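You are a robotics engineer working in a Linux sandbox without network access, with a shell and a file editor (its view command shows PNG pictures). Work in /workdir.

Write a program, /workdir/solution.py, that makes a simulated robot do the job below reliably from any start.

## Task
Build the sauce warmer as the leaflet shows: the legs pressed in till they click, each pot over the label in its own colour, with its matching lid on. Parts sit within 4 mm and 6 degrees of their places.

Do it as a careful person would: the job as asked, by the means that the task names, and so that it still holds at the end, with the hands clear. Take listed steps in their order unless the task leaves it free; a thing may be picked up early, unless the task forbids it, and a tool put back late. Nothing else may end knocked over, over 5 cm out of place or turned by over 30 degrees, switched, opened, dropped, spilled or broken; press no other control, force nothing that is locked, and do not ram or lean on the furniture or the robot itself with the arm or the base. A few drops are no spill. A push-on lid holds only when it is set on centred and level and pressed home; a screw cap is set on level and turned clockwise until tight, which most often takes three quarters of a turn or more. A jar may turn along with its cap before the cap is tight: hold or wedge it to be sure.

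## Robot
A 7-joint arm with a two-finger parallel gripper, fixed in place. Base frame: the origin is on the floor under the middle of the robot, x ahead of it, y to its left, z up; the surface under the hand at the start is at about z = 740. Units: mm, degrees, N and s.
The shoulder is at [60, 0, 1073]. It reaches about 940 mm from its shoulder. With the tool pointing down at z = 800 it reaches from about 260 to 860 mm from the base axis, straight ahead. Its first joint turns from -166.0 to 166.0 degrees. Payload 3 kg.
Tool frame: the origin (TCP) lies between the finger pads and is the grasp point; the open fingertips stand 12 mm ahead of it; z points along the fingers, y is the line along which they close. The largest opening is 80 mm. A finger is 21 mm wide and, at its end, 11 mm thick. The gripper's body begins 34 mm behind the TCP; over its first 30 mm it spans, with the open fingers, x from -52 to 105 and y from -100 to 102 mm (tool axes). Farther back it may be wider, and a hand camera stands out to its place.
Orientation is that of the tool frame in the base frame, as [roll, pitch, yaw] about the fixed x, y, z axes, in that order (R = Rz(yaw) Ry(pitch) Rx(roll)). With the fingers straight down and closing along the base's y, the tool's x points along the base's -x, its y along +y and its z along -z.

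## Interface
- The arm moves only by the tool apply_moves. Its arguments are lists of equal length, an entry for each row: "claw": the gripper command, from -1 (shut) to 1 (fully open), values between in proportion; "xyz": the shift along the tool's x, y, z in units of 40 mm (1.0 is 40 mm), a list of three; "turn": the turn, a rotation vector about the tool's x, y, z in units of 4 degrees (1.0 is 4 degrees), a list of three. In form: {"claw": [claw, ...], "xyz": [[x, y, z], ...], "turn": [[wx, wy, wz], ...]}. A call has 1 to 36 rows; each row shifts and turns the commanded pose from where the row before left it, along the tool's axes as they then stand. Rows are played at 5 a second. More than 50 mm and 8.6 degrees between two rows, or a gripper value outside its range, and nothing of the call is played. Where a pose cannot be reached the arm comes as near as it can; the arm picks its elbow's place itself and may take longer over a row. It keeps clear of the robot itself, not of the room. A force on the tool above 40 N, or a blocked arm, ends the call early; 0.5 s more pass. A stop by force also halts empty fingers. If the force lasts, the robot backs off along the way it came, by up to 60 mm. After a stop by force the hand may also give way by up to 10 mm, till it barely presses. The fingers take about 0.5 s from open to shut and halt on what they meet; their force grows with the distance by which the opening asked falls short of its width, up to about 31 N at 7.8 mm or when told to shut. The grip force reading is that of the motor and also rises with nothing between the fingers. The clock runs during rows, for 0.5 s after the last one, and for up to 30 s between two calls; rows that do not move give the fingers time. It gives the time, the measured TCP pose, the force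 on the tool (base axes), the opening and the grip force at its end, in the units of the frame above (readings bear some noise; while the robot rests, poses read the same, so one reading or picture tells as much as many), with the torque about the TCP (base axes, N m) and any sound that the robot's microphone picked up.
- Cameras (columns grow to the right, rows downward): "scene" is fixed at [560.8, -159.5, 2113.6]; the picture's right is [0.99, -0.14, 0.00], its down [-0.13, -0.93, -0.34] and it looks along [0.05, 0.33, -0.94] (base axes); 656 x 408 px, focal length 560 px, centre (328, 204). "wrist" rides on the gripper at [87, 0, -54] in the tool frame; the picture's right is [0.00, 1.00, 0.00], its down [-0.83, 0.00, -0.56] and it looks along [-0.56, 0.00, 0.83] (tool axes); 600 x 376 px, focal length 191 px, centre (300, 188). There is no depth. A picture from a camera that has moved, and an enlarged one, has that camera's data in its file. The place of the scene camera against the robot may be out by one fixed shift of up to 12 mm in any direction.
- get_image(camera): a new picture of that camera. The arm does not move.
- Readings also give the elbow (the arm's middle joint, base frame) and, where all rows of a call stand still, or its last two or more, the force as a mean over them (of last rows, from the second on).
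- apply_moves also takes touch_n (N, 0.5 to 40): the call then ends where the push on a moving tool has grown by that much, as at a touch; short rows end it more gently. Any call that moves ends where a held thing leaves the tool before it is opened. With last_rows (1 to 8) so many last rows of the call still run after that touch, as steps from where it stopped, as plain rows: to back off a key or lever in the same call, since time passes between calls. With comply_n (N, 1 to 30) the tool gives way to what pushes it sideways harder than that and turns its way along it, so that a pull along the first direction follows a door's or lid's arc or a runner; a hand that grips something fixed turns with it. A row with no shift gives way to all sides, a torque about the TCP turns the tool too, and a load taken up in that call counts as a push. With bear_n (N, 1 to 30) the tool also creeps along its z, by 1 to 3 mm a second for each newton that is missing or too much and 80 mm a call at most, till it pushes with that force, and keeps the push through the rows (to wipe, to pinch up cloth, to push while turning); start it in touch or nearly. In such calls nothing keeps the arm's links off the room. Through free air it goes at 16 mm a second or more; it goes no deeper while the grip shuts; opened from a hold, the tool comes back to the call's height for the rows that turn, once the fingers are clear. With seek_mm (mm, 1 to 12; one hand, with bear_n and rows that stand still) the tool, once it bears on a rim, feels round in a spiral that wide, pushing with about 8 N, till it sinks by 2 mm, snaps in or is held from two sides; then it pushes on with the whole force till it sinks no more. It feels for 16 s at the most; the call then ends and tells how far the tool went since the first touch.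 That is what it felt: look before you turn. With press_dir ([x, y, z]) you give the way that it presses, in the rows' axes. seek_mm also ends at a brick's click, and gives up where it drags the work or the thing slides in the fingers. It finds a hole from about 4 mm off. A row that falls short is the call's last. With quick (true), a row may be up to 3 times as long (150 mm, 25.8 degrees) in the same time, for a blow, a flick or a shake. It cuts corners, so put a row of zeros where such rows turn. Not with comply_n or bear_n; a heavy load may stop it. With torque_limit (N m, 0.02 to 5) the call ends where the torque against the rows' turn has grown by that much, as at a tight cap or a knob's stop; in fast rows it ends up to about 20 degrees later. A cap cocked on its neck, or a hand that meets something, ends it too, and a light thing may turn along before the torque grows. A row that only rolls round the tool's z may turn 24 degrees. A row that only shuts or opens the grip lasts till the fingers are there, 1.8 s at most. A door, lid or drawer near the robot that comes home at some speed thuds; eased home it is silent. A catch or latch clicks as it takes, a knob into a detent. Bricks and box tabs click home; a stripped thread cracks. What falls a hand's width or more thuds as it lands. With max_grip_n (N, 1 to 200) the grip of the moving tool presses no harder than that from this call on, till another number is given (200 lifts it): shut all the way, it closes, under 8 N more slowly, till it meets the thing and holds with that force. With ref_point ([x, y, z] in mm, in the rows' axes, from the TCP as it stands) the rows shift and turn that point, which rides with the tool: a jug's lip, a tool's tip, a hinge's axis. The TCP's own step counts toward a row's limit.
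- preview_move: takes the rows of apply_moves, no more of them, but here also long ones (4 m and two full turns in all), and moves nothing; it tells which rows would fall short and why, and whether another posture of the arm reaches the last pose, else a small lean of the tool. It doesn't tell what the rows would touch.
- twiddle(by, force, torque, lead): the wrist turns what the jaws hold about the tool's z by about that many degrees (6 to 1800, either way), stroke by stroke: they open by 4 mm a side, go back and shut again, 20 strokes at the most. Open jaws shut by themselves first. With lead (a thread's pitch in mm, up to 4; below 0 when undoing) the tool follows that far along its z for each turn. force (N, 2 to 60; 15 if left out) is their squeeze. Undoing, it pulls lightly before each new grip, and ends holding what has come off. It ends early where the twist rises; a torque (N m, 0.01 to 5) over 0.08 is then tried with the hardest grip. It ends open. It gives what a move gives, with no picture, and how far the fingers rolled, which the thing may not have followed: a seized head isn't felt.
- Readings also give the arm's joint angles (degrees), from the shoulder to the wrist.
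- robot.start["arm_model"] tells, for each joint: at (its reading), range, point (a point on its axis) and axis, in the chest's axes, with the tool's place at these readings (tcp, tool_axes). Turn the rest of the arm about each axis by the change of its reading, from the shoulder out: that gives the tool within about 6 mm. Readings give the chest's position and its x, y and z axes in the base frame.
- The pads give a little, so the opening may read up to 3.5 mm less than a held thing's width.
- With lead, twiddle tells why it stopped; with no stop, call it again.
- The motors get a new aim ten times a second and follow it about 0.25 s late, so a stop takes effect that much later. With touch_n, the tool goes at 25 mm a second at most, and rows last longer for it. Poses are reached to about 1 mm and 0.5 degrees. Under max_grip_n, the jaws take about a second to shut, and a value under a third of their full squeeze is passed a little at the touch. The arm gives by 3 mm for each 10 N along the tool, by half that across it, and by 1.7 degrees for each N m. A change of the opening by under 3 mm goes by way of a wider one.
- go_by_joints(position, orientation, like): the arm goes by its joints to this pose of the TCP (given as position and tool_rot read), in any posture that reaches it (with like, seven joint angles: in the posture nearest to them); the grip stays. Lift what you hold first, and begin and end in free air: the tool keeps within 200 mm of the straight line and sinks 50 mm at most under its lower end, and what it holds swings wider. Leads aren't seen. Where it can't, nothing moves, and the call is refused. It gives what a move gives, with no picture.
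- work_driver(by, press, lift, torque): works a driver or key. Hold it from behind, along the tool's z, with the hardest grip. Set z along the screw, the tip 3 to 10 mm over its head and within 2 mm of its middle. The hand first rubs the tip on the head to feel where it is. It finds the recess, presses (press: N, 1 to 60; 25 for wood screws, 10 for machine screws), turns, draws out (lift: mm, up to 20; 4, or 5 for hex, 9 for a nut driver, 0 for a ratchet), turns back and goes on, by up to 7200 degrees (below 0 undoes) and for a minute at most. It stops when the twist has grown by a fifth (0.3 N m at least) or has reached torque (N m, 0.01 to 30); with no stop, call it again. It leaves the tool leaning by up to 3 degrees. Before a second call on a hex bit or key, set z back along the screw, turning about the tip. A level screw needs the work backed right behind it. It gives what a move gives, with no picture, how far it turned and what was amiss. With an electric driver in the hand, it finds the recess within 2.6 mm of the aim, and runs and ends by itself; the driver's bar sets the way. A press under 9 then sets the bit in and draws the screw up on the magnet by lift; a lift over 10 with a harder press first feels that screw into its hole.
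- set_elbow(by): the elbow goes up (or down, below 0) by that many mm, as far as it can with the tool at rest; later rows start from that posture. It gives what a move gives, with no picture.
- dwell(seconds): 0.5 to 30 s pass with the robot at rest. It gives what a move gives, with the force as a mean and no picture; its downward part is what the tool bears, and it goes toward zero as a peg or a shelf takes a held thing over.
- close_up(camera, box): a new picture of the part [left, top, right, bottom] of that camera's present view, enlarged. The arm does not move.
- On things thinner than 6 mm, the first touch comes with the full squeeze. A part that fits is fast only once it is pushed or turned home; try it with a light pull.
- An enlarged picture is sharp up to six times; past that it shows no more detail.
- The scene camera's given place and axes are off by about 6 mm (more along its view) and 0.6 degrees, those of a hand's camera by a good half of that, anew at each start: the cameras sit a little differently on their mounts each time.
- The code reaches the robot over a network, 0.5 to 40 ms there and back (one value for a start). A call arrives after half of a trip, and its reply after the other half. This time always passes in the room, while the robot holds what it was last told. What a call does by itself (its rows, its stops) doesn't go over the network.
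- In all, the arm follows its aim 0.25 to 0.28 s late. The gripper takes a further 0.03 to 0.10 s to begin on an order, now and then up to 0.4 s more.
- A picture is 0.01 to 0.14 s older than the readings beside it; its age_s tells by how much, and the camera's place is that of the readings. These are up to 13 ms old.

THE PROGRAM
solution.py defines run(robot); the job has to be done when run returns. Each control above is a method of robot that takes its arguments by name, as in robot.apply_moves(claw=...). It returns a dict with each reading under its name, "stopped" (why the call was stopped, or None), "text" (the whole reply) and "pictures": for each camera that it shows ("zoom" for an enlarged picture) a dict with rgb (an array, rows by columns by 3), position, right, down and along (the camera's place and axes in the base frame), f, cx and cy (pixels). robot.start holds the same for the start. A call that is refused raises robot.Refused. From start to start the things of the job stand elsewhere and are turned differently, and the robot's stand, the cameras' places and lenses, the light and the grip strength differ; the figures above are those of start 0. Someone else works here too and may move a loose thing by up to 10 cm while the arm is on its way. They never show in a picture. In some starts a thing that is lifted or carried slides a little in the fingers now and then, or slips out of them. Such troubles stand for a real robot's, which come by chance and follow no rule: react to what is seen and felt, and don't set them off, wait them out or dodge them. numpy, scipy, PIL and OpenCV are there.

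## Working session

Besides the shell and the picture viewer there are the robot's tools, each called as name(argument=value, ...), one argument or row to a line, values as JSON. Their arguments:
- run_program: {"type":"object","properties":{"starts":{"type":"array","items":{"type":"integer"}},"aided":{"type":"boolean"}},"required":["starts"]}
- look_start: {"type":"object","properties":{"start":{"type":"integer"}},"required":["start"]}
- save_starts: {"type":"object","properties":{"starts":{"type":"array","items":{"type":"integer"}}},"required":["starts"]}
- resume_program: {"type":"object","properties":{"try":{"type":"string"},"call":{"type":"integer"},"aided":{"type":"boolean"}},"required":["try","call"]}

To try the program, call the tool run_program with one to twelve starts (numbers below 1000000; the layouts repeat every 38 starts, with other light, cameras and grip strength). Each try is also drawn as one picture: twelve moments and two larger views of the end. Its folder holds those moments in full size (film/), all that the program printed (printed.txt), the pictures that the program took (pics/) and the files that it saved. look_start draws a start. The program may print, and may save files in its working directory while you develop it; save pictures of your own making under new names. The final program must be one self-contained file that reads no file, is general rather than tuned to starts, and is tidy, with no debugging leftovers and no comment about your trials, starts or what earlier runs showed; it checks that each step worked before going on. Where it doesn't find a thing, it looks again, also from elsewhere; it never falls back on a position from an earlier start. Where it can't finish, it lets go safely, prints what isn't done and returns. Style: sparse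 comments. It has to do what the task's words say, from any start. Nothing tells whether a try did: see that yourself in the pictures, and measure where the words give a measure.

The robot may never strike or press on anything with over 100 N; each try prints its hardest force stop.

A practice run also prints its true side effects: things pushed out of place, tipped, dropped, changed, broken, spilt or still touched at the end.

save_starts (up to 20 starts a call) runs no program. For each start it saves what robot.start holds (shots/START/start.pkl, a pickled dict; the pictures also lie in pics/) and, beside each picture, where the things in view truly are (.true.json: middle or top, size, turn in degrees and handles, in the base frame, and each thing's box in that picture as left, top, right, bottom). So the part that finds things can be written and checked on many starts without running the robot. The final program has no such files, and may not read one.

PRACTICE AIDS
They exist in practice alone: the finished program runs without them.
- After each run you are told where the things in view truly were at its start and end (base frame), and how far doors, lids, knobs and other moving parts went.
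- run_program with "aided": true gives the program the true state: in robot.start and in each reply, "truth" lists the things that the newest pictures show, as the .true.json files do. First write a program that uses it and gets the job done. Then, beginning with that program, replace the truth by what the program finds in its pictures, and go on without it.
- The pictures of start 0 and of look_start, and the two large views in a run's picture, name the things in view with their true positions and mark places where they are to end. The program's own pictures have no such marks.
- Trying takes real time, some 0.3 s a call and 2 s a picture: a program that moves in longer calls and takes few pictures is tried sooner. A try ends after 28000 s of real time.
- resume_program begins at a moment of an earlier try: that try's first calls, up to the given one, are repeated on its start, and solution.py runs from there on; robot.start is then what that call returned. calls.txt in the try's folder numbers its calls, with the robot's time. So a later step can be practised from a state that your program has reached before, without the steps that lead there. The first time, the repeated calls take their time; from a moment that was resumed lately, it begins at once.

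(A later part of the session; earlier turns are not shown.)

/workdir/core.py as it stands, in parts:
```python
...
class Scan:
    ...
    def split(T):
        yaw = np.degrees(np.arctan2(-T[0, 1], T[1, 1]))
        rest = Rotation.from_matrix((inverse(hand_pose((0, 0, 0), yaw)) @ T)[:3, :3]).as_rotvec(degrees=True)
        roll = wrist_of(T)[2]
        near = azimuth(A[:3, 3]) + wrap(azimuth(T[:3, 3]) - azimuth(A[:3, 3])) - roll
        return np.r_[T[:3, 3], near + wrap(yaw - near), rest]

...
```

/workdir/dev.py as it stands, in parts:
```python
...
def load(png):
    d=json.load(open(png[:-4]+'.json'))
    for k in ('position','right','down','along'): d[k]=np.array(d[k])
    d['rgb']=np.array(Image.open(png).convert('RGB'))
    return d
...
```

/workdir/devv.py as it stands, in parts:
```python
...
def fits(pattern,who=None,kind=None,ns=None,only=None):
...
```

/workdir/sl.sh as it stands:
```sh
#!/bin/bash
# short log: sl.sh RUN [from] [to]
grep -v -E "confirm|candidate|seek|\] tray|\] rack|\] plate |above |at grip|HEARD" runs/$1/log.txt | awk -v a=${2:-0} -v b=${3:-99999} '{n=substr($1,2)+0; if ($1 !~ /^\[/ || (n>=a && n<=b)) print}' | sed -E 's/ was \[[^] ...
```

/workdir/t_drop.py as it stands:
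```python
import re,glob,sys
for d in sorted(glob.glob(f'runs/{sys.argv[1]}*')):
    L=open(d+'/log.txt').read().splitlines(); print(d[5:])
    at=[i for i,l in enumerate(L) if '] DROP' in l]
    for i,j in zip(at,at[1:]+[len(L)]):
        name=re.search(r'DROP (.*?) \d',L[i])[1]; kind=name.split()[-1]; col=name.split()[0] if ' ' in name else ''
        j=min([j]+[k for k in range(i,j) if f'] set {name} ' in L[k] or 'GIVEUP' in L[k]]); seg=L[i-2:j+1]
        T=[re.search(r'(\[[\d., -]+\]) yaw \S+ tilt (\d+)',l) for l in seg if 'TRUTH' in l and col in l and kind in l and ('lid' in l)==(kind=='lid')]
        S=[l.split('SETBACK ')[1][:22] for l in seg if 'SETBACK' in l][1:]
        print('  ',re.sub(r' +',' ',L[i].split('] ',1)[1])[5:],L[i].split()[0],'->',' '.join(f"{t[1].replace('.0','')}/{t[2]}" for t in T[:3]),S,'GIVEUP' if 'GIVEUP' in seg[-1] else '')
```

run_program(
  starts=[157,158,162,163,164,165,166,168],
  aided=true,
)

```text
start 157: the program ran to its end; ended at 383 s after 285 calls; force stops 0; side effects: none; picture: runs/039_start157/film.png
truly, at the start (base frame, mm): slate base middle [244.0, 540.0, 751.0], turned -45.0 degrees; warmer plate middle [-7.0, 794.0, 758.0], turned 43.0 degrees; tealight middle [261.0, 324.0, 748.0], turned -57.0 degrees; red sauce pot middle [620.0, 465.0, 765.0], turned 99.0 degrees; red pot lid middle [371.0, 325.0, 759.0], turned 136.0 degrees; tealight middle [181.0, 440.0, 748.0], turned 90.0 degrees; black sauce pot middle [360.0, 585.0, 765.0], turned -43.0 degrees; black pot lid middle [540.0, 180.0, 755.0], turned 37.0 degrees; tealight middle [212.0, 365.0, 748.0], turned 78.0 degrees; pink sauce pot middle [484.0, 110.0, 765.0], turned 57.0 degrees; pink pot lid middle [470.0, 276.0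, 759.0], turned -129.0 degrees; warmer leg middle [3.0, 653.0, 800.0], turned 133.0 degrees; warmer leg middle [46.0, 694.0, 800.0], turned 133.0 degrees; warmer leg middle [90.0, 735.0, 800.0], turned 133.0 degrees; warmer leg middle [133.0, 776.0, 800.0], turned 133.0 degrees; green pot tray middle [467.0, 318.0, 747.0], turned -45.0 degrees
truly, at the end (base frame, mm): slate base middle [243.0, 539.0, 751.0], turned -45.0 degrees; warmer plate middle [34.0, 757.0, 764.0], turned 30.0 degrees; red sauce pot middle [620.0, 465.0, 765.0], turned 99.0 degrees; tealight middle [191.0, 602.0, 764.0], turned 94.0 degrees; black sauce pot middle [360.0, 585.0, 765.0], turned -43.0 degrees; black pot lid middle [540.0, 180.0, 755.0], turned 37.0 degrees; tealight middle [249.0, 544.0, 764.0], turned 82.0 degrees; pink sauce pot middle [484.0, 110.0, 765.0], turned 57.0 degrees; pink pot lid middle [470.0, 276.0, 759.0], turned -129.0 degrees; warmer leg middle [186.0, 657.0, 800.0], turned 122.0 degrees; warmer leg middle [138.0, 609.0, 800.0], turned 130.0 degrees; warmer leg middle [361.0, 480.0, 800.0], turned 103.0 degrees; green leg tray middle [16.0, 769.0, 753.0], turned -47.0 degrees; green napkin middle [122.0, 1100.0, 755.0]
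gave up ('plate', 0)
Not done: plate 1

start 158: the program ran to its end; ended at 535 s after 334 calls; force stops 0; side effects: none; picture: runs/039_start158/film.png
truly, at the start (base frame, mm): slate base middle [213.0, 548.0, 751.0], turned 32.0 degrees; warmer plate middle [-27.0, 816.0, 758.0], turned 37.0 degrees; tealight middle [314.0, 443.0, 748.0], turned 125.0 degrees; red sauce pot middle [542.0, 368.0, 769.0], turned 41.0 degrees; red pot lid middle [413.0, 540.0, 755.0], turned 104.0 degrees; tealight middle [226.0, 333.0, 748.0], turned 35.0 degrees; black sauce pot middle [697.0, 309.0, 765.0], turned -19.0 degrees; black pot lid middle [474.0, 111.0, 755.0], turned 164.0 degrees; tealight middle [607.0, 484.0, 748.0], turned -155.0 degrees; pink sauce pot middle [448.0, 195.0, 769.0], turned 135.0 degrees; pink pot lid middle [413.0, 317.0, 759.0], turned -40.0 degrees; warmer leg middle [-33.0, 674.0, 800.0], turned 127.0 degrees; warmer leg middle [15.0, 710.0, 800.0], turned 127.0 degrees; warmer leg middle [63.0, 746.0, 800.0], turned 127.0 degrees; warmer leg middle [111.0, 783.0, 800.0], turned 127.0 degrees
truly, at the end (base frame, mm): slate base middle [213.0, 548.0, 751.0], turned 32.0 degrees; warmer plate middle [196.0, 560.0, 814.0], turned 32.0 degrees; tealight middle [139.0, 511.0, 764.0], turned 148.0 degrees; red sauce pot middle [542.0, 368.0, 769.0], turned 41.0 degrees; red pot lid middle [413.0, 540.0, 755.0], turned 104.0 degrees; tealight middle [209.0, 555.0, 764.0], turned 47.0 degrees; black sauce pot middle [697.0, 309.0, 765.0], turned -19.0 degrees; black pot lid middle [474.0, 111.0, 755.0], turned 164.0 degrees; tealight middle [277.0, 599.0, 764.0], turned -127.0 degrees; pink sauce pot middle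 [448.0, 195.0, 769.0], turned 135.0 degrees; pink pot lid middle [413.0, 317.0, 759.0], turned -40.0 degrees; warmer leg middle [86.0, 517.0, 800.0], turned 117.0 degrees; warmer leg middle [122.0, 460.0, 800.0], turned 117.0 degrees; warmer leg middle [332.0, 592.0, 800.0], turned 102.0 degrees
gave up ('plate', 0)
Not done: plate 1

start 162: the program ran to its end; ended at 356 s after 259 calls; force stops 0; side effects: none; picture: runs/039_start162/film.png
truly, at the start (base frame, mm): slate base middle [517.0, 49.0, 751.0], turned -94.0 degrees; warmer plate middle [507.0, 440.0, 758.0], turned -7.0 degrees; tealight middle [624.0, -209.0, 752.0], turned 24.0 degrees; red sauce pot middle [523.0, -402.0, 765.0], turned 49.0 degrees; red pot lid middle [364.0, -65.0, 755.0], turned -69.0 degrees; tealight middle [370.0, 12.0, 748.0], turned 91.0 degrees; black sauce pot middle [434.0, -171.0, 769.0], turned -103.0 degrees; black pot lid middle [360.0, -409.0, 755.0], turned 124.0 degrees; tealight middle [715.0, -355.0, 748.0], turned 107.0 degrees; pink sauce pot middle [383.0, -264.0, 769.0], turned -17.0 degrees; pink pot lid middle [488.0, -285.0, 759.0], turned 156.0 degrees; warmer leg middle [404.0, 342.0, 800.0], turned 83.0 degrees; warmer leg middle [463.0, 335.0, 800.0], turned 83.0 degrees; warmer leg middle [523.0, 327.0, 800.0], turned 83.0 degrees; warmer leg middle [582.0, 319.0, 800.0], turned 83.0 degrees; green leg tray middle [502.0, 405.0, 753.0], turned -97.0 degrees
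truly, at the end (base frame, mm): slate base middle [517.0, 49.0, 751.0], turned -94.0 degrees; warmer plate middle [517.0, 357.0, 767.0], turned -26.0 degrees; tealight middle [526.0, 49.0, 764.0], turned 51.0 degrees; red sauce pot middle [523.0, -402.0, 765.0], turned 49.0 degrees; tealight middle [521.0, -32.0, 764.0], turned 82.0 degrees; black sauce pot middle [434.0, -171.0, 769.0], turned -103.0 degrees; black pot lid middle [360.0, -409.0, 755.0], turned 124.0 degrees; tealight middle [531.0, 132.0, 764.0], turned 153.0 degrees; pink sauce pot middle [383.0, -264.0, 769.0], turned -17.0 degrees; pink pot lid middle [488.0, -285.0, 759.0], turned 156.0 degrees; warmer leg middle [551.0, -77.0, 800.0], turned 31.0 degrees; warmer leg middle [568.0, 170.0, 800.0], turned 61.0 degrees; warmer leg middle [483.0, -73.0, 800.0], turned 36.0 degrees; warmer leg middle [500.0, 175.0, 800.0], turned 70.0 degrees; green leg tray middle [502.0, 405.0, 753.0], turned -97.0 degrees; green napkin middle [814.0, 541.0, 755.0]
gave up ('plate', 0)
Not done: plate 1

start 163: the program ran to its end; ended at 702 s after 433 calls; force stops 0; side effects: none; picture: runs/039_start163/film.png
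truly, at the start (base frame, mm): slate base middle [375.0, 446.0, 751.0], turned -142.0 degrees; warmer plate middle [196.0, 664.0, 758.0], turned 41.0 degrees; tealight middle [582.0, 474.0, 748.0], turned 17.0 degrees; red sauce pot middle [675.0, 291.0, 769.0], turned -39.0 degrees; red pot lid middle [781.0, 235.0, 759.0], turned -35.0 degrees; tealight middle [660.0, 404.0, 748.0], turned -48.0 degrees; black sauce pot middle [801.0, 78.0, 765.0], turned 68.0 degrees; black pot lid middle [696.0, -6.0, 755.0], turned 138.0 degrees; tealight middle [421.0, 185.0, 748.0], turned 20.0 degrees; pink sauce pot middle [589.0, 109.0, 769.0], turned 22.0 degrees; pink pot lid middle [401.0, 277.0, 755.0], turned 90.0 degrees; warmer leg middle [201.0, 522.0, 800.0], turned 131.0 degrees; warmer leg middle [246.0, 561.0, 800.0], turned 131.0 degrees; warmer leg middle [291.0, 601.0, 800.0], turned 131.0 degrees; warmer leg middle [336.0, 640.0, 800.0], turned 131.0 degrees; green pot tray middle [679.0, 183.0, 747.0], turned -46.0 degrees
truly, at the end (base frame, mm): slate base middle [376.0, 446.0, 751.0], turned -142.0 degrees; warmer plate middle [254.0, 597.0, 767.0], turned 41.0 degrees; red sauce pot middle [675.0, 291.0, 769.0], turned -39.0 degrees; red pot lid middle [781.0, 235.0, 759.0], turned -35.0 degrees; black sauce pot middle [801.0, 78.0, 765.0], turned 68.0 degrees; black pot lid middle [696.0, -6.0, 755.0], turned 138.0 degrees; pink sauce pot middle [589.0, 109.0, 769.0], turned 22.0 degrees; pink pot lid middle [401.0, 277.0, 755.0], turned 90.0 degrees; green leg tray middle [219.0, 637.0, 753.0], turned -49.0 degrees; warmer leaflet middle [608.0, 655.0, 873.0], turned -47.0 degrees; green napkin middle [335.0, 958.0, 755.0]
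gave up ('plate', 0)
Not done: plate 1

start 164: the program ran to its end; ended at 830 s after 487 calls; force stops 0; side effects: wm plate on the floor; picture: runs/039_start164/film.png
truly, at the start (base frame, mm): slate base middle [453.0, 255.0, 751.0], turned -45.0 degrees; warmer plate middle [188.0, 524.0, 758.0], turned 47.0 degrees; tealight middle [789.0, 96.0, 752.0], turned 93.0 degrees; red sauce pot middle [629.0, -36.0, 769.0], turned 95.0 degrees; red pot lid middle [727.0, 144.0, 759.0], turned 93.0 degrees; tealight middle [687.0, 58.0, 752.0], turned -148.0 degrees; black sauce pot middle [573.0, 308.0, 765.0], turned 112.0 degrees; black pot lid middle [813.0, -96.0, 755.0], turned 93.0 degrees; tealight middle [643.0, 232.0, 748.0], turned -107.0 degrees; pink sauce pot middle [710.0, -156.0, 765.0], turned -46.0 degrees; pink pot lid middle [446.0, 55.0, 755.0], turned -71.0 degrees; warmer leg middle [207.0, 383.0, 800.0], turned 137.0 degrees; warmer leg middle [248.0, 427.0, 800.0], turned 137.0 degrees; warmer leg middle [289.0, 470.0, 800.0], turned 137.0 degrees; warmer leg middle [330.0, 514.0, 800.0], turned 137.0 degrees; green leg tray middle [214.0, 500.0, 753.0], turned -43.0 degrees
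truly, at the end (base frame, mm): slate base middle [453.0, 255.0, 751.0], turned -45.0 degrees; warmer plate middle [-234.0, 153.0, 36.0], turned -163.0 degrees; tealight middle [459.0, 260.0, 764.0], turned 118.0 degrees; red sauce pot middle [629.0, -36.0, 769.0], turned 95.0 degrees; red pot lid middle [727.0, 144.0, 759.0], turned 93.0 degrees; tealight middle [401.0, 318.0, 764.0], turned -108.0 degrees; black sauce pot middle [573.0, 308.0, 765.0], turned 112.0 degrees; black pot lid middle [813.0, -96.0, 755.0], turned 93.0 degrees; tealight middle [516.0, 202.0, 764.0], turned -107.0 degrees; pink sauce pot middle [710.0, -156.0, 765.0], turned -46.0 degrees; pink pot lid middle [446.0, 55.0, 755.0], turned -71.0 degrees; warmer leg middle [347.0, 325.0, 800.0], turned 115.0 degrees; warmer leg middle [396.0, 373.0, 800.0], turned 119.0 degrees; warmer leg middle [522.0, 149.0, 800.0], turned 89.0 degrees; warmer leg middle [570.0, 197.0, 800.0], turned 94.0 degrees; warmer leaflet middle [642.0, 483.0, 873.0], turned -48.0 degrees
gave up ('plate', 0)
Not done: plate 1

start 165: the program ran to its end; ended at 1054 s after 651 calls; force stops 0; side effects: none; picture: runs/039_start165/film.png
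truly, at the start (base frame, mm): slate base middle [452.0, 417.0, 751.0], turned -22.0 degrees; warmer plate middle [164.0, 623.0, 758.0], turned 46.0 degrees; tealight middle [610.0, 225.0, 752.0], turned 115.0 degrees; red sauce pot middle [664.0, 47.0, 769.0], turned 101.0 degrees; red pot lid middle [853.0, 122.0, 755.0], turned 129.0 degrees; tealight middle [319.0, 257.0, 748.0], turned 9.0 degrees; black sauce pot middle [675.0, 289.0, 769.0], turned -16.0 degrees; black pot lid middle [540.0, 89.0, 759.0], turned 99.0 degrees; tealight middle [454.0, 71.0, 748.0], turned 35.0 degrees; pink sauce pot middle [815.0, 259.0, 765.0], turned 104.0 degrees; pink pot lid middle [636.0, 148.0, 759.0], turned 135.0 degrees; warmer leg middle [181.0, 482.0, 800.0], turned 136.0 degrees; warmer leg middle [222.0, 525.0, 800.0], turned 136.0 degrees; warmer leg middle [264.0, 568.0, 800.0], turned 136.0 degrees; warmer leg middle [305.0, 612.0, 800.0], turned 136.0 degrees; green pot tray middle [643.0, 141.0, 747.0], turned -45.0 degrees
truly, at the end (base frame, mm): slate base middle [451.0, 417.0, 751.0], turned -22.0 degrees; warmer plate middle [450.0, 437.0, 813.0], turned -18.0 degrees; tealight middle [529.0, 396.0, 769.0], turned 133.0 degrees; red sauce pot middle [664.0, 47.0, 769.0], turned 101.0 degrees; red pot lid middle [853.0, 122.0, 755.0], turned 129.0 degrees; tealight middle [378.0, 456.0, 764.0], turned 22.0 degrees; black sauce pot middle [675.0, 289.0, 769.0], turned -17.0 degrees; black pot lid middle [540.0, 89.0, 759.0], turned 99.0 degrees; tealight middle [454.0, 425.0, 764.0], turned 73.0 degrees; pink sauce pot middle [815.0, 259.0, 765.0], turned 104.0 degrees; pink pot lid middle [636.0, 148.0, 759.0], turned 135.0 degrees; warmer leg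 middle [327.0, 440.0, 800.0], turned 118.0 degrees; warmer leg middle [352.0, 503.0, 800.0], turned 123.0 degrees; warmer leg middle [556.0, 347.0, 800.0], turned 105.0 degrees; warmer leg middle [582.0, 410.0, 800.0], turned 108.0 degrees; warmer leaflet middle [650.0, 593.0, 873.0], turned -44.0 degrees
gave up ('plate', 0)
Not done: plate 1

start 166: the program ran to its end; ended at 561 s after 420 calls; force stops 0; side effects: none; picture: runs/039_start166/film.png
truly, at the start (base frame, mm): slate base middle [382.0, 326.0, 751.0], turned -45.0 degrees; warmer plate middle [128.0, 555.0, 758.0], turned 49.0 degrees; tealight middle [377.0, 135.0, 748.0], turned -174.0 degrees; red sauce pot middle [629.0, -97.0, 765.0], turned -121.0 degrees; red pot lid middle [535.0, 363.0, 755.0], turned -132.0 degrees; tealight middle [397.0, 457.0, 748.0], turned 105.0 degrees; black sauce pot middle [728.0, 19.0, 765.0], turned -109.0 degrees; black pot lid middle [548.0, 54.0, 759.0], turned 162.0 degrees; tealight middle [444.0, 11.0, 748.0], turned -53.0 degrees; pink sauce pot middle [622.0, 125.0, 769.0], turned -52.0 degrees; pink pot lid middle [320.0, 226.0, 755.0], turned 164.0 degrees; warmer leg middle [153.0, 415.0, 800.0], turned 139.0 degrees; warmer leg middle [192.0, 460.0, 800.0], turned 139.0 degrees; warmer leg middle [231.0, 506.0, 800.0], turned 139.0 degrees; warmer leg middle [270.0, 551.0, 800.0], turned 139.0 degrees; green pot tray middle [608.0, 106.0, 747.0], turned -45.0 degrees
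truly, at the end (base frame, mm): slate base middle [381.0, 325.0, 751.0], turned -44.0 degrees; warmer plate middle [386.0, 331.0, 842.0], turned -45.0 degrees; tealight middle [327.0, 388.0, 764.0], turned -144.0 degrees; red sauce pot middle [629.0, -97.0, 765.0], turned -121.0 degrees; tealight middle [386.0, 330.0, 764.0], turned 96.0 degrees; black sauce pot middle [728.0, 19.0, 765.0], turned -109.0 degrees; black pot lid middle [548.0, 54.0, 759.0], turned 162.0 degrees; tealight middle [445.0, 273.0, 764.0], turned -16.0 degrees; pink sauce pot middle [622.0, 125.0, 769.0], turned -52.0 degrees; pink pot lid middle [316.0, 211.0, 755.0], turned 163.0 degrees; warmer leg middle [274.0, 393.0, 800.0], turned 126.0 degrees; warmer leg middle [322.0, 442.0, 800.0], turned 126.0 degrees; warmer leaflet middle [565.0, 567.0, 873.0], turned -50.0 degrees; green leg tray middle [155.0, 532.0, 753.0], turned -41.0 degrees; green pot tray middle [608.0, 106.0, 747.0], turned -45.0 degrees
Done.

start 168: the program ran to its end; ended at 952 s after 587 calls; force stops 0; side effects: none; picture: runs/039_start168/film.png
truly, at the start (base frame, mm): slate base middle [453.0, 255.0, 751.0], turned -45.0 degrees; warmer plate middle [210.0, 514.0, 758.0], turned 43.0 degrees; tealight middle [328.0, 225.0, 748.0], turned -95.0 degrees; red sauce pot middle [763.0, 103.0, 769.0], turned 90.0 degrees; red pot lid middle [449.0, 72.0, 755.0], turned -26.0 degrees; tealight middle [553.0, 364.0, 748.0], turned -63.0 degrees; black sauce pot middle [855.0, -11.0, 765.0], turned 44.0 degrees; black pot lid middle [684.0, -190.0, 755.0], turned -151.0 degrees; tealight middle [543.0, 18.0, 752.0], turned -67.0 degrees; pink sauce pot middle [816.0, 198.0,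 765.0], turned 80.0 degrees; pink pot lid middle [665.0, 24.0, 759.0], turned 52.0 degrees; warmer leg middle [219.0, 372.0, 800.0], turned 133.0 degrees; warmer leg middle [263.0, 413.0, 800.0], turned 133.0 degrees; warmer leg middle [307.0, 454.0, 800.0], turned 133.0 degrees; warmer leg middle [350.0, 494.0, 800.0], turned 133.0 degrees; green pot tray middle [679.0, 35.0, 747.0], turned -45.0 degrees
truly, at the end (base frame, mm): slate base middle [452.0, 254.0, 751.0], turned -45.0 degrees; warmer plate middle [450.0, 269.0, 813.0], turned -40.0 degrees; tealight middle [399.0, 319.0, 764.0], turned -90.0 degrees; red sauce pot middle [763.0, 103.0, 769.0], turned 90.0 degrees; tealight middle [458.0, 261.0, 764.0], turned -68.0 degrees; black sauce pot middle [855.0, -11.0, 765.0], turned 44.0 degrees; black pot lid middle [684.0, -190.0, 755.0], turned -151.0 degrees; tealight middle [512.0, 207.0, 769.0], turned -35.0 degrees; pink sauce pot middle [816.0, 198.0, 765.0], turned 80.0 degrees; pink pot lid middle [665.0, 24.0, 759.0], turned 52.0 degrees; warmer leg middle [395.0, 372.0, 800.0], turned 114.0 degrees; warmer leg middle [522.0, 149.0, 800.0], turned 90.0 degrees; warmer leg middle [570.0, 197.0, 800.0], turned 94.0 degrees; warmer leaflet middle [624.0, 523.0, 873.0], turned -47.0 degrees; green leg tray middle [233.0, 488.0, 753.0], turned -47.0 degrees; green pot tray middle [679.0, 35.0, 747.0], turned -45.0 degrees
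gave up ('plate', 0)
Not done: plate 1
```

```bash
cd /workdir && python3 t_drop.py 039; for s in 157 162 163; do echo == $s; ./sl.sh 039_start$s | awk '/DROP/{p=1} p' | grep -v "legs\|warmer 0" | head -22; done; python3 - <<'EOF'
import glob,cv2,numpy as np
ims=[]
for s in (157,158,162,163,164,165,166,168):
    f=sorted(glob.glob(f'/workdir/runs/039_start{s}/pics/*zoom.png'),key=lambda f:int(f.split('/')[-1].split('_')[0]))
    import pickle
    F=[x for x in pickle.load(open(f'/workdir/runs/039_start{s}/fits.pkl','rb')) if x['who']=='fit_about' and len(x['views'])>=2 and len(x['outline'])>200]
    allf=[f for f in sorted(glob.glob(f'/workdir/runs/039_start{s}/pics/*.png'),key=lambda f:int(f.split('/')[-1].split('_')[0])) if not f.split('/')[-1].startswith('000_')]
    im=cv2.imread(allf[F[0]['views'][1][0]] if F else f[-1]); ims.append(cv2.resize(im,(480,300)))
cv2.imwrite('/workdir/tmp/h.png',np.vstack([np.hstack(ims[:4]),np.hstack(ims[4:])]))
EOF
```

```text
039_start157
   plate 2 of 14 [ 15.51 726.75 815.15] [196 -> [34, 757, 764]/6 ["the plate isn't where ", "the plate isn't where ", "the plate isn't where ", "the plate isn't where "] GIVEUP
039_start158
   plate 14 of 15 [173.59 533.02 886.5 ] [169 -> [196, 560, 814]/65 ['a move ended early (th', 'a move ended early (th', 'a move ended early (th', 'a move ended early (th'] GIVEUP
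039_start162
   plate 3 of 15 [480.85 363.67 838.15] [175 -> [517, 357, 767]/7 ["the plate isn't where ", "the plate isn't where ", "the plate isn't where ", "the plate isn't where "] GIVEUP
039_start163
   plate 3 of 13 [233.12 554.34 793.09] [179 -> [254, 597, 767]/11 ["the plate isn't where ", "the plate isn't where ", "the plate isn't where ", "the plate isn't where "] GIVEUP
039_start164
   plate 10 of 17 [206.53 306.37 810.6 ] [166 -> [71, 272, 323]/104 [-232, 152, 37]/163 ['no plate was found', 'no plate was found', 'no plate was found', 'no plate was found'] GIVEUP
039_start165
   plate 13 of 14 [416.03 441.16 885.7 ] [205 -> [450, 437, 813]/20 ['no plate was found', 'no plate was found', 'no plate was found', 'no plate was found'] GIVEUP
039_start166
   plate 18 of 16 [353.27 281.87 887.1 ] [194 -> [303, 305, 763]/17 ['the plate sits badly i', "the plate isn't where ", "the plate isn't where "] 
039_start168
   plate 15 of 16 [486.81 231.56 885.5 ] [173 -> [450, 269, 813]/20 ['no plate was found', 'no plate was found', 'no plate was found', 'no plate was found'] GIVEUP
== 157
[196 253s] DROP plate 2 of 14 [ 15.51 726.75 815.15]
[196 253s] SETBACK dropped on purpose
[214 276s] grip plate 0.55 tilt -0.00 [661.05 -26.4 ] 44
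[216 282s] pin plate 0.44 [ 33.23 758.6 756. ] [ 1.02 -0.23] 30.98
[219 288s] pin plate 0.25 [ 28.64 760.82 756. ] [-4.59 2.23] 29.03
[219 288s] SETBACK the plate isn't where it was
[238 314s] grip plate 0.55 tilt -0.00 [661.29 -26.41] 44
[240 320s] pin plate 0.34 [ 33.09 759.27 756. ] [0.82 0.19] 30.48
[240 320s] SETBACK the plate isn't where it was
[259 344s] grip plate 0.55 tilt -0.00 [660.91 -26.45] 44
[261 350s] pin plate 0.35 [ 32.95 759.67 756. ] [0.37 0.94] 30.38
[261 350s] SETBACK the plate isn't where it was
[280 374s] grip plate 0.55 tilt -0.00 [660.89 -26.44] 44
[282 379s] pin plate 0.36 [ 33.07 759.45 756. ] [0.7 0.76] 30.40
[282 379s] SETBACK the plate isn't where it was
[285 383s] GIVEUP ('plate', 0)
[285 383s] end
== 162
[175 235s] DROP plate 3 of 15 [480.85 363.67 838.15]
[175 235s] SETBACK dropped on purpose
[193 258s] grip plate 0.40 tilt -0.00 [489.29 -22.47] 44
[195 264s] pin plate 0.38 [520.01 360.07 756. ] [1.76 1. ] 154.06
[195 264s] SETBACK the plate isn't where it was
[213 287s] grip plate 0.40 tilt -0.00 [488.79 -22.43] 44
[215 293s] pin plate 0.39 [520.07 360.1 756. ] [2.52 0.99] 154.06
[215 293s] SETBACK the plate isn't where it was
[233 316s] grip plate 0.40 tilt -0.00 [489.11 -22.51] 44
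[235 322s] pin plate 0.38 [520.25 360.59 756. ] [1.98 1.8 ] 154.10
[235 322s] SETBACK the plate isn't where it was
[254 346s] grip plate 0.40 tilt -0.00 [489.02 -22.48] 44
[256 352s] pin plate 0.39 [519.96 360.06 756. ] [2.02 1.04] 154.08
[256 352s] SETBACK the plate isn't where it was
[259 356s] GIVEUP ('plate', 0)
[259 356s] end
== 163
[179 236s] DROP plate 3 of 13 [233.12 554.34 793.09]
[179 236s] SETBACK dropped on purpose
[196 259s] suspect plate 0.84 [254.44 602.7 ] 742.00
[204 275s] hunt plate 0.37 [254.91 596.22 768.21] 10.85 131.15
[204 275s] suspect plate 0.66 [317.72 655.77] 742.00
[211 290s] hunt plate 0.23 [317.28 649.83 765.26] 8.26 127.51
[211 290s] suspect plate 0.59 [191.89 549.13] 742.00
[219 306s] hunt plate 0.21 [193.52 544.11 764.33] 7.20 131.80
[227 320s] hunt plate 0.31 [384.85 443.52 765.14] 7.61 126.64
[235 339s] grip plate 0.49 tilt -0.00 [516.36 -56.7 ] 44
[238 349s] pin plate 0.31 [253.29 600.02 756. ] [-1.89 3.44] 40.60
[238 349s] SETBACK the plate isn't where it was
[256 372s] suspect plate 0.55 [386.11 705.37] 742.00
[262 385s] hunt plate 0.14 [379.22 702.71 756.48] 9.39 97.70
[262 385s] suspect plate 0.52 [498.5 817.18] 742.00
[270 401s] hunt plate 0.11 [505.78 812.33 752.47] 8.60 126.46
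[270 401s] suspect plate 0.53 [509.09 673.85] 742.00
[277 416s] hunt plate 0.26 [504.6 688.46 738.8 ] 6.11 26.98
[284 429s] hunt plate 0.30 [384.75 443.48 764.89] 8.00 125.76
[293 448s] grip plate 0.49 tilt -0.00 [516.34 -56.65] 44
[296 457s] pin plate 0.29 [253.48 599.73 756. ] [-1.79 3.22] 40.59
[296 457s] SETBACK the plate isn't where it was
```

View /workdir/tmp/h.png

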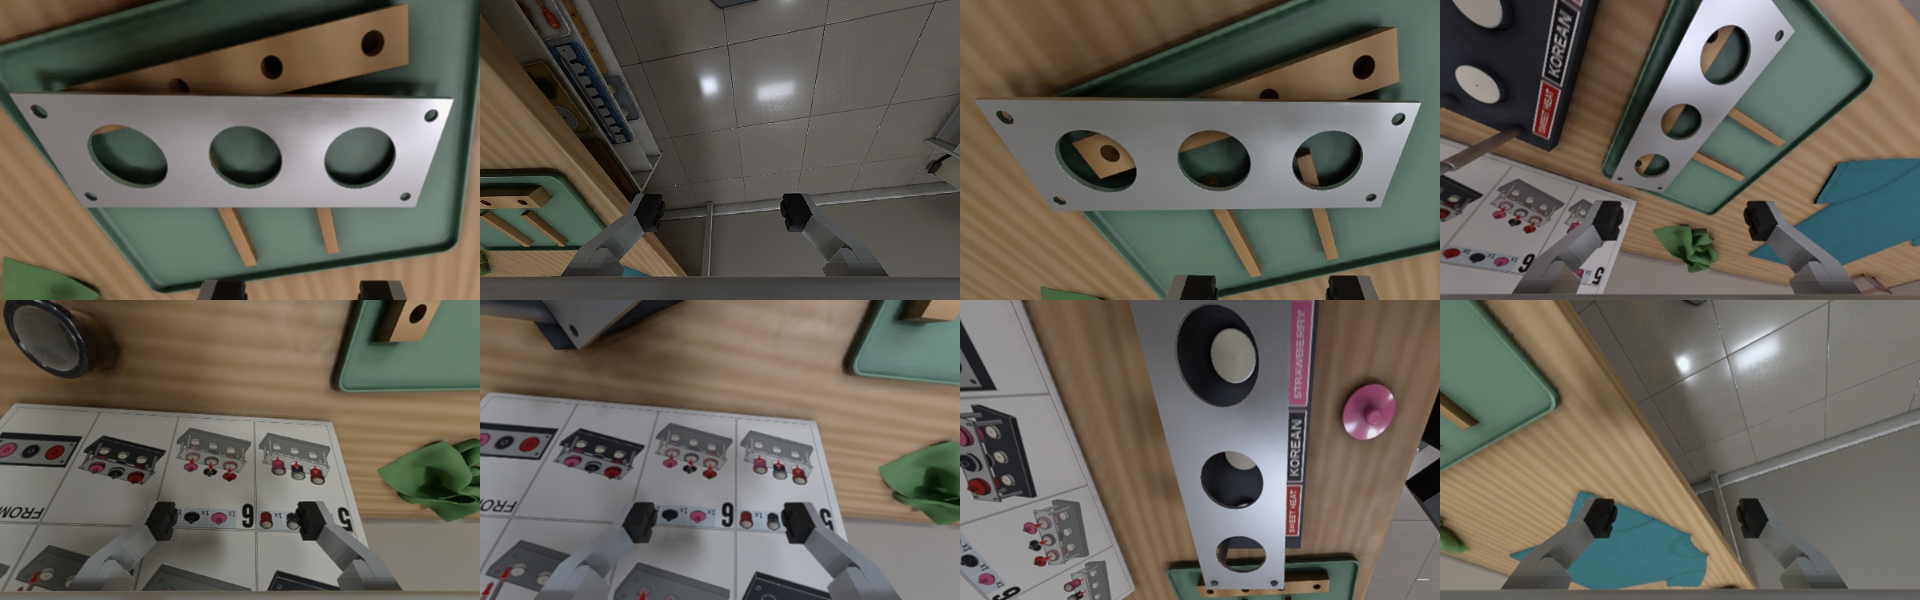

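```bash
cd /workdir && ls && cat build.py && python3 build.py final && wc -l solution.py
```

```text
build.py
calls.py
core.py
dev.py
devlog.py
devv.py
drawlay.py
ed.py
hd.py
lay.py
lib0.py
mont.py
moved.py
pics
probe.py
runs
shots
sl.sh
solution.py
src
start0
t_arm.py
t_arm2.py
t_arm3.py
t_bend.py
t_bias.py
t_bp.py
t_cal.py
t_cal2.py
t_cal3.py
t_col.py
t_det.py
t_det2.py
t_drop.py
t_dry.py
t_end.py
t_end2.py
t_fall.py
t_fall2.py
t_fall3.py
t_fall4.py
t_fl.py
t_follow.py
t_free.py
t_free2.py
t_geo.py
t_geom.py
t_geom2.py
t_h2.py
t_h3.py
t_h3v.py
t_hand.py
t_hl.py
t_hold.py
t_leg.py
t_lie.py
t_low.py
t_path.py
t_pin.py
t_pl.py
t_plan.py
t_route.py
t_show.py
t_slide.py
t_tea.py
t_top.py
t_tr.py
t_wb.py
t_wb2.py
t_why.py
t_wick.py
tmp
x_drop.py
x_force.py
x_hold.py
x_lay.py
x_piv.py
x_resume.py
x_scat.py
x_see.py
x_slip.py
import glob,sys,ast,re
src=''.join(open(f).read() for f in sorted(glob.glob('/workdir/src/[a-z]_*.py')))
open('/workdir/core.py','w').write(src)
def strip(src):
    drop=set()
    for n in ast.walk(ast.parse(src)):
        if isinstance(n,ast.Expr) and isinstance(n.value,ast.Call) and getattr(n.value.func,'id','')=='log': drop|=set(range(n.lineno,n.end_lineno+1))
        if isinstance(n,ast.FunctionDef) and n.name=='log': drop|=set(range(n.lineno,n.end_lineno+3))
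    out=''.join(l for i,l in enumerate(src.splitlines(True),1) if i not in drop)
    T=ast.parse(out)
    loads=[n.id for n in ast.walk(T) if isinstance(n,ast.Name) and isinstance(n.ctx,ast.Load)]+[n.attr for n in ast.walk(T) if isinstance(n,ast.Attribute) and isinstance(n.ctx,ast.Load)]
    for n in ast.walk(T):
        if isinstance(n,(ast.FunctionDef,ast.ClassDef)) and n.name not in loads and n.name not in('run','__init__'): print('unused def',n.name)
        if isinstance(n,(ast.Import,ast.ImportFrom)):
            for a in n.names:
                if (a.asname or a.name) not in loads: print('unused import',a.name)
        if isinstance(n,ast.FunctionDef):
            L={m.id for m in ast.walk(n) if isinstance(m,ast.Name) and isinstance(m.ctx,ast.Load)}
            for v in {m.id for m in ast.walk(n) if isinstance(m,ast.Name) and isinstance(m.ctx,ast.Store)}|{a.arg for a in n.args.args}:
                if v not in L and v not in('_','self'): print('unused local',n.name,v)
        if isinstance(n,ast.Attribute) and isinstance(n.ctx,ast.Store) and n.attr not in loads: print('unused attr',n.attr)
    for n in T.body:
        if isinstance(n,ast.Assign):
            for m in ast.walk(n):
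                if isinstance(m,ast.Name) and isinstance(m.ctx,ast.Store) and m.id not in loads: print('unused global',m.id)
    for i,l in enumerate(out.splitlines(),1):
        if len(l)>132: print('long',i,len(l))
    return out
if len(sys.argv)>1:
    if sys.argv[1]=='final': open('/workdir/solution.py','w').write(strip(src))
    else: open('/workdir/solution.py','w').write(src+''.join(open(f).read() for f in sys.argv[1:]))
long 1218 136
long 1602 135
1729 solution.py
```

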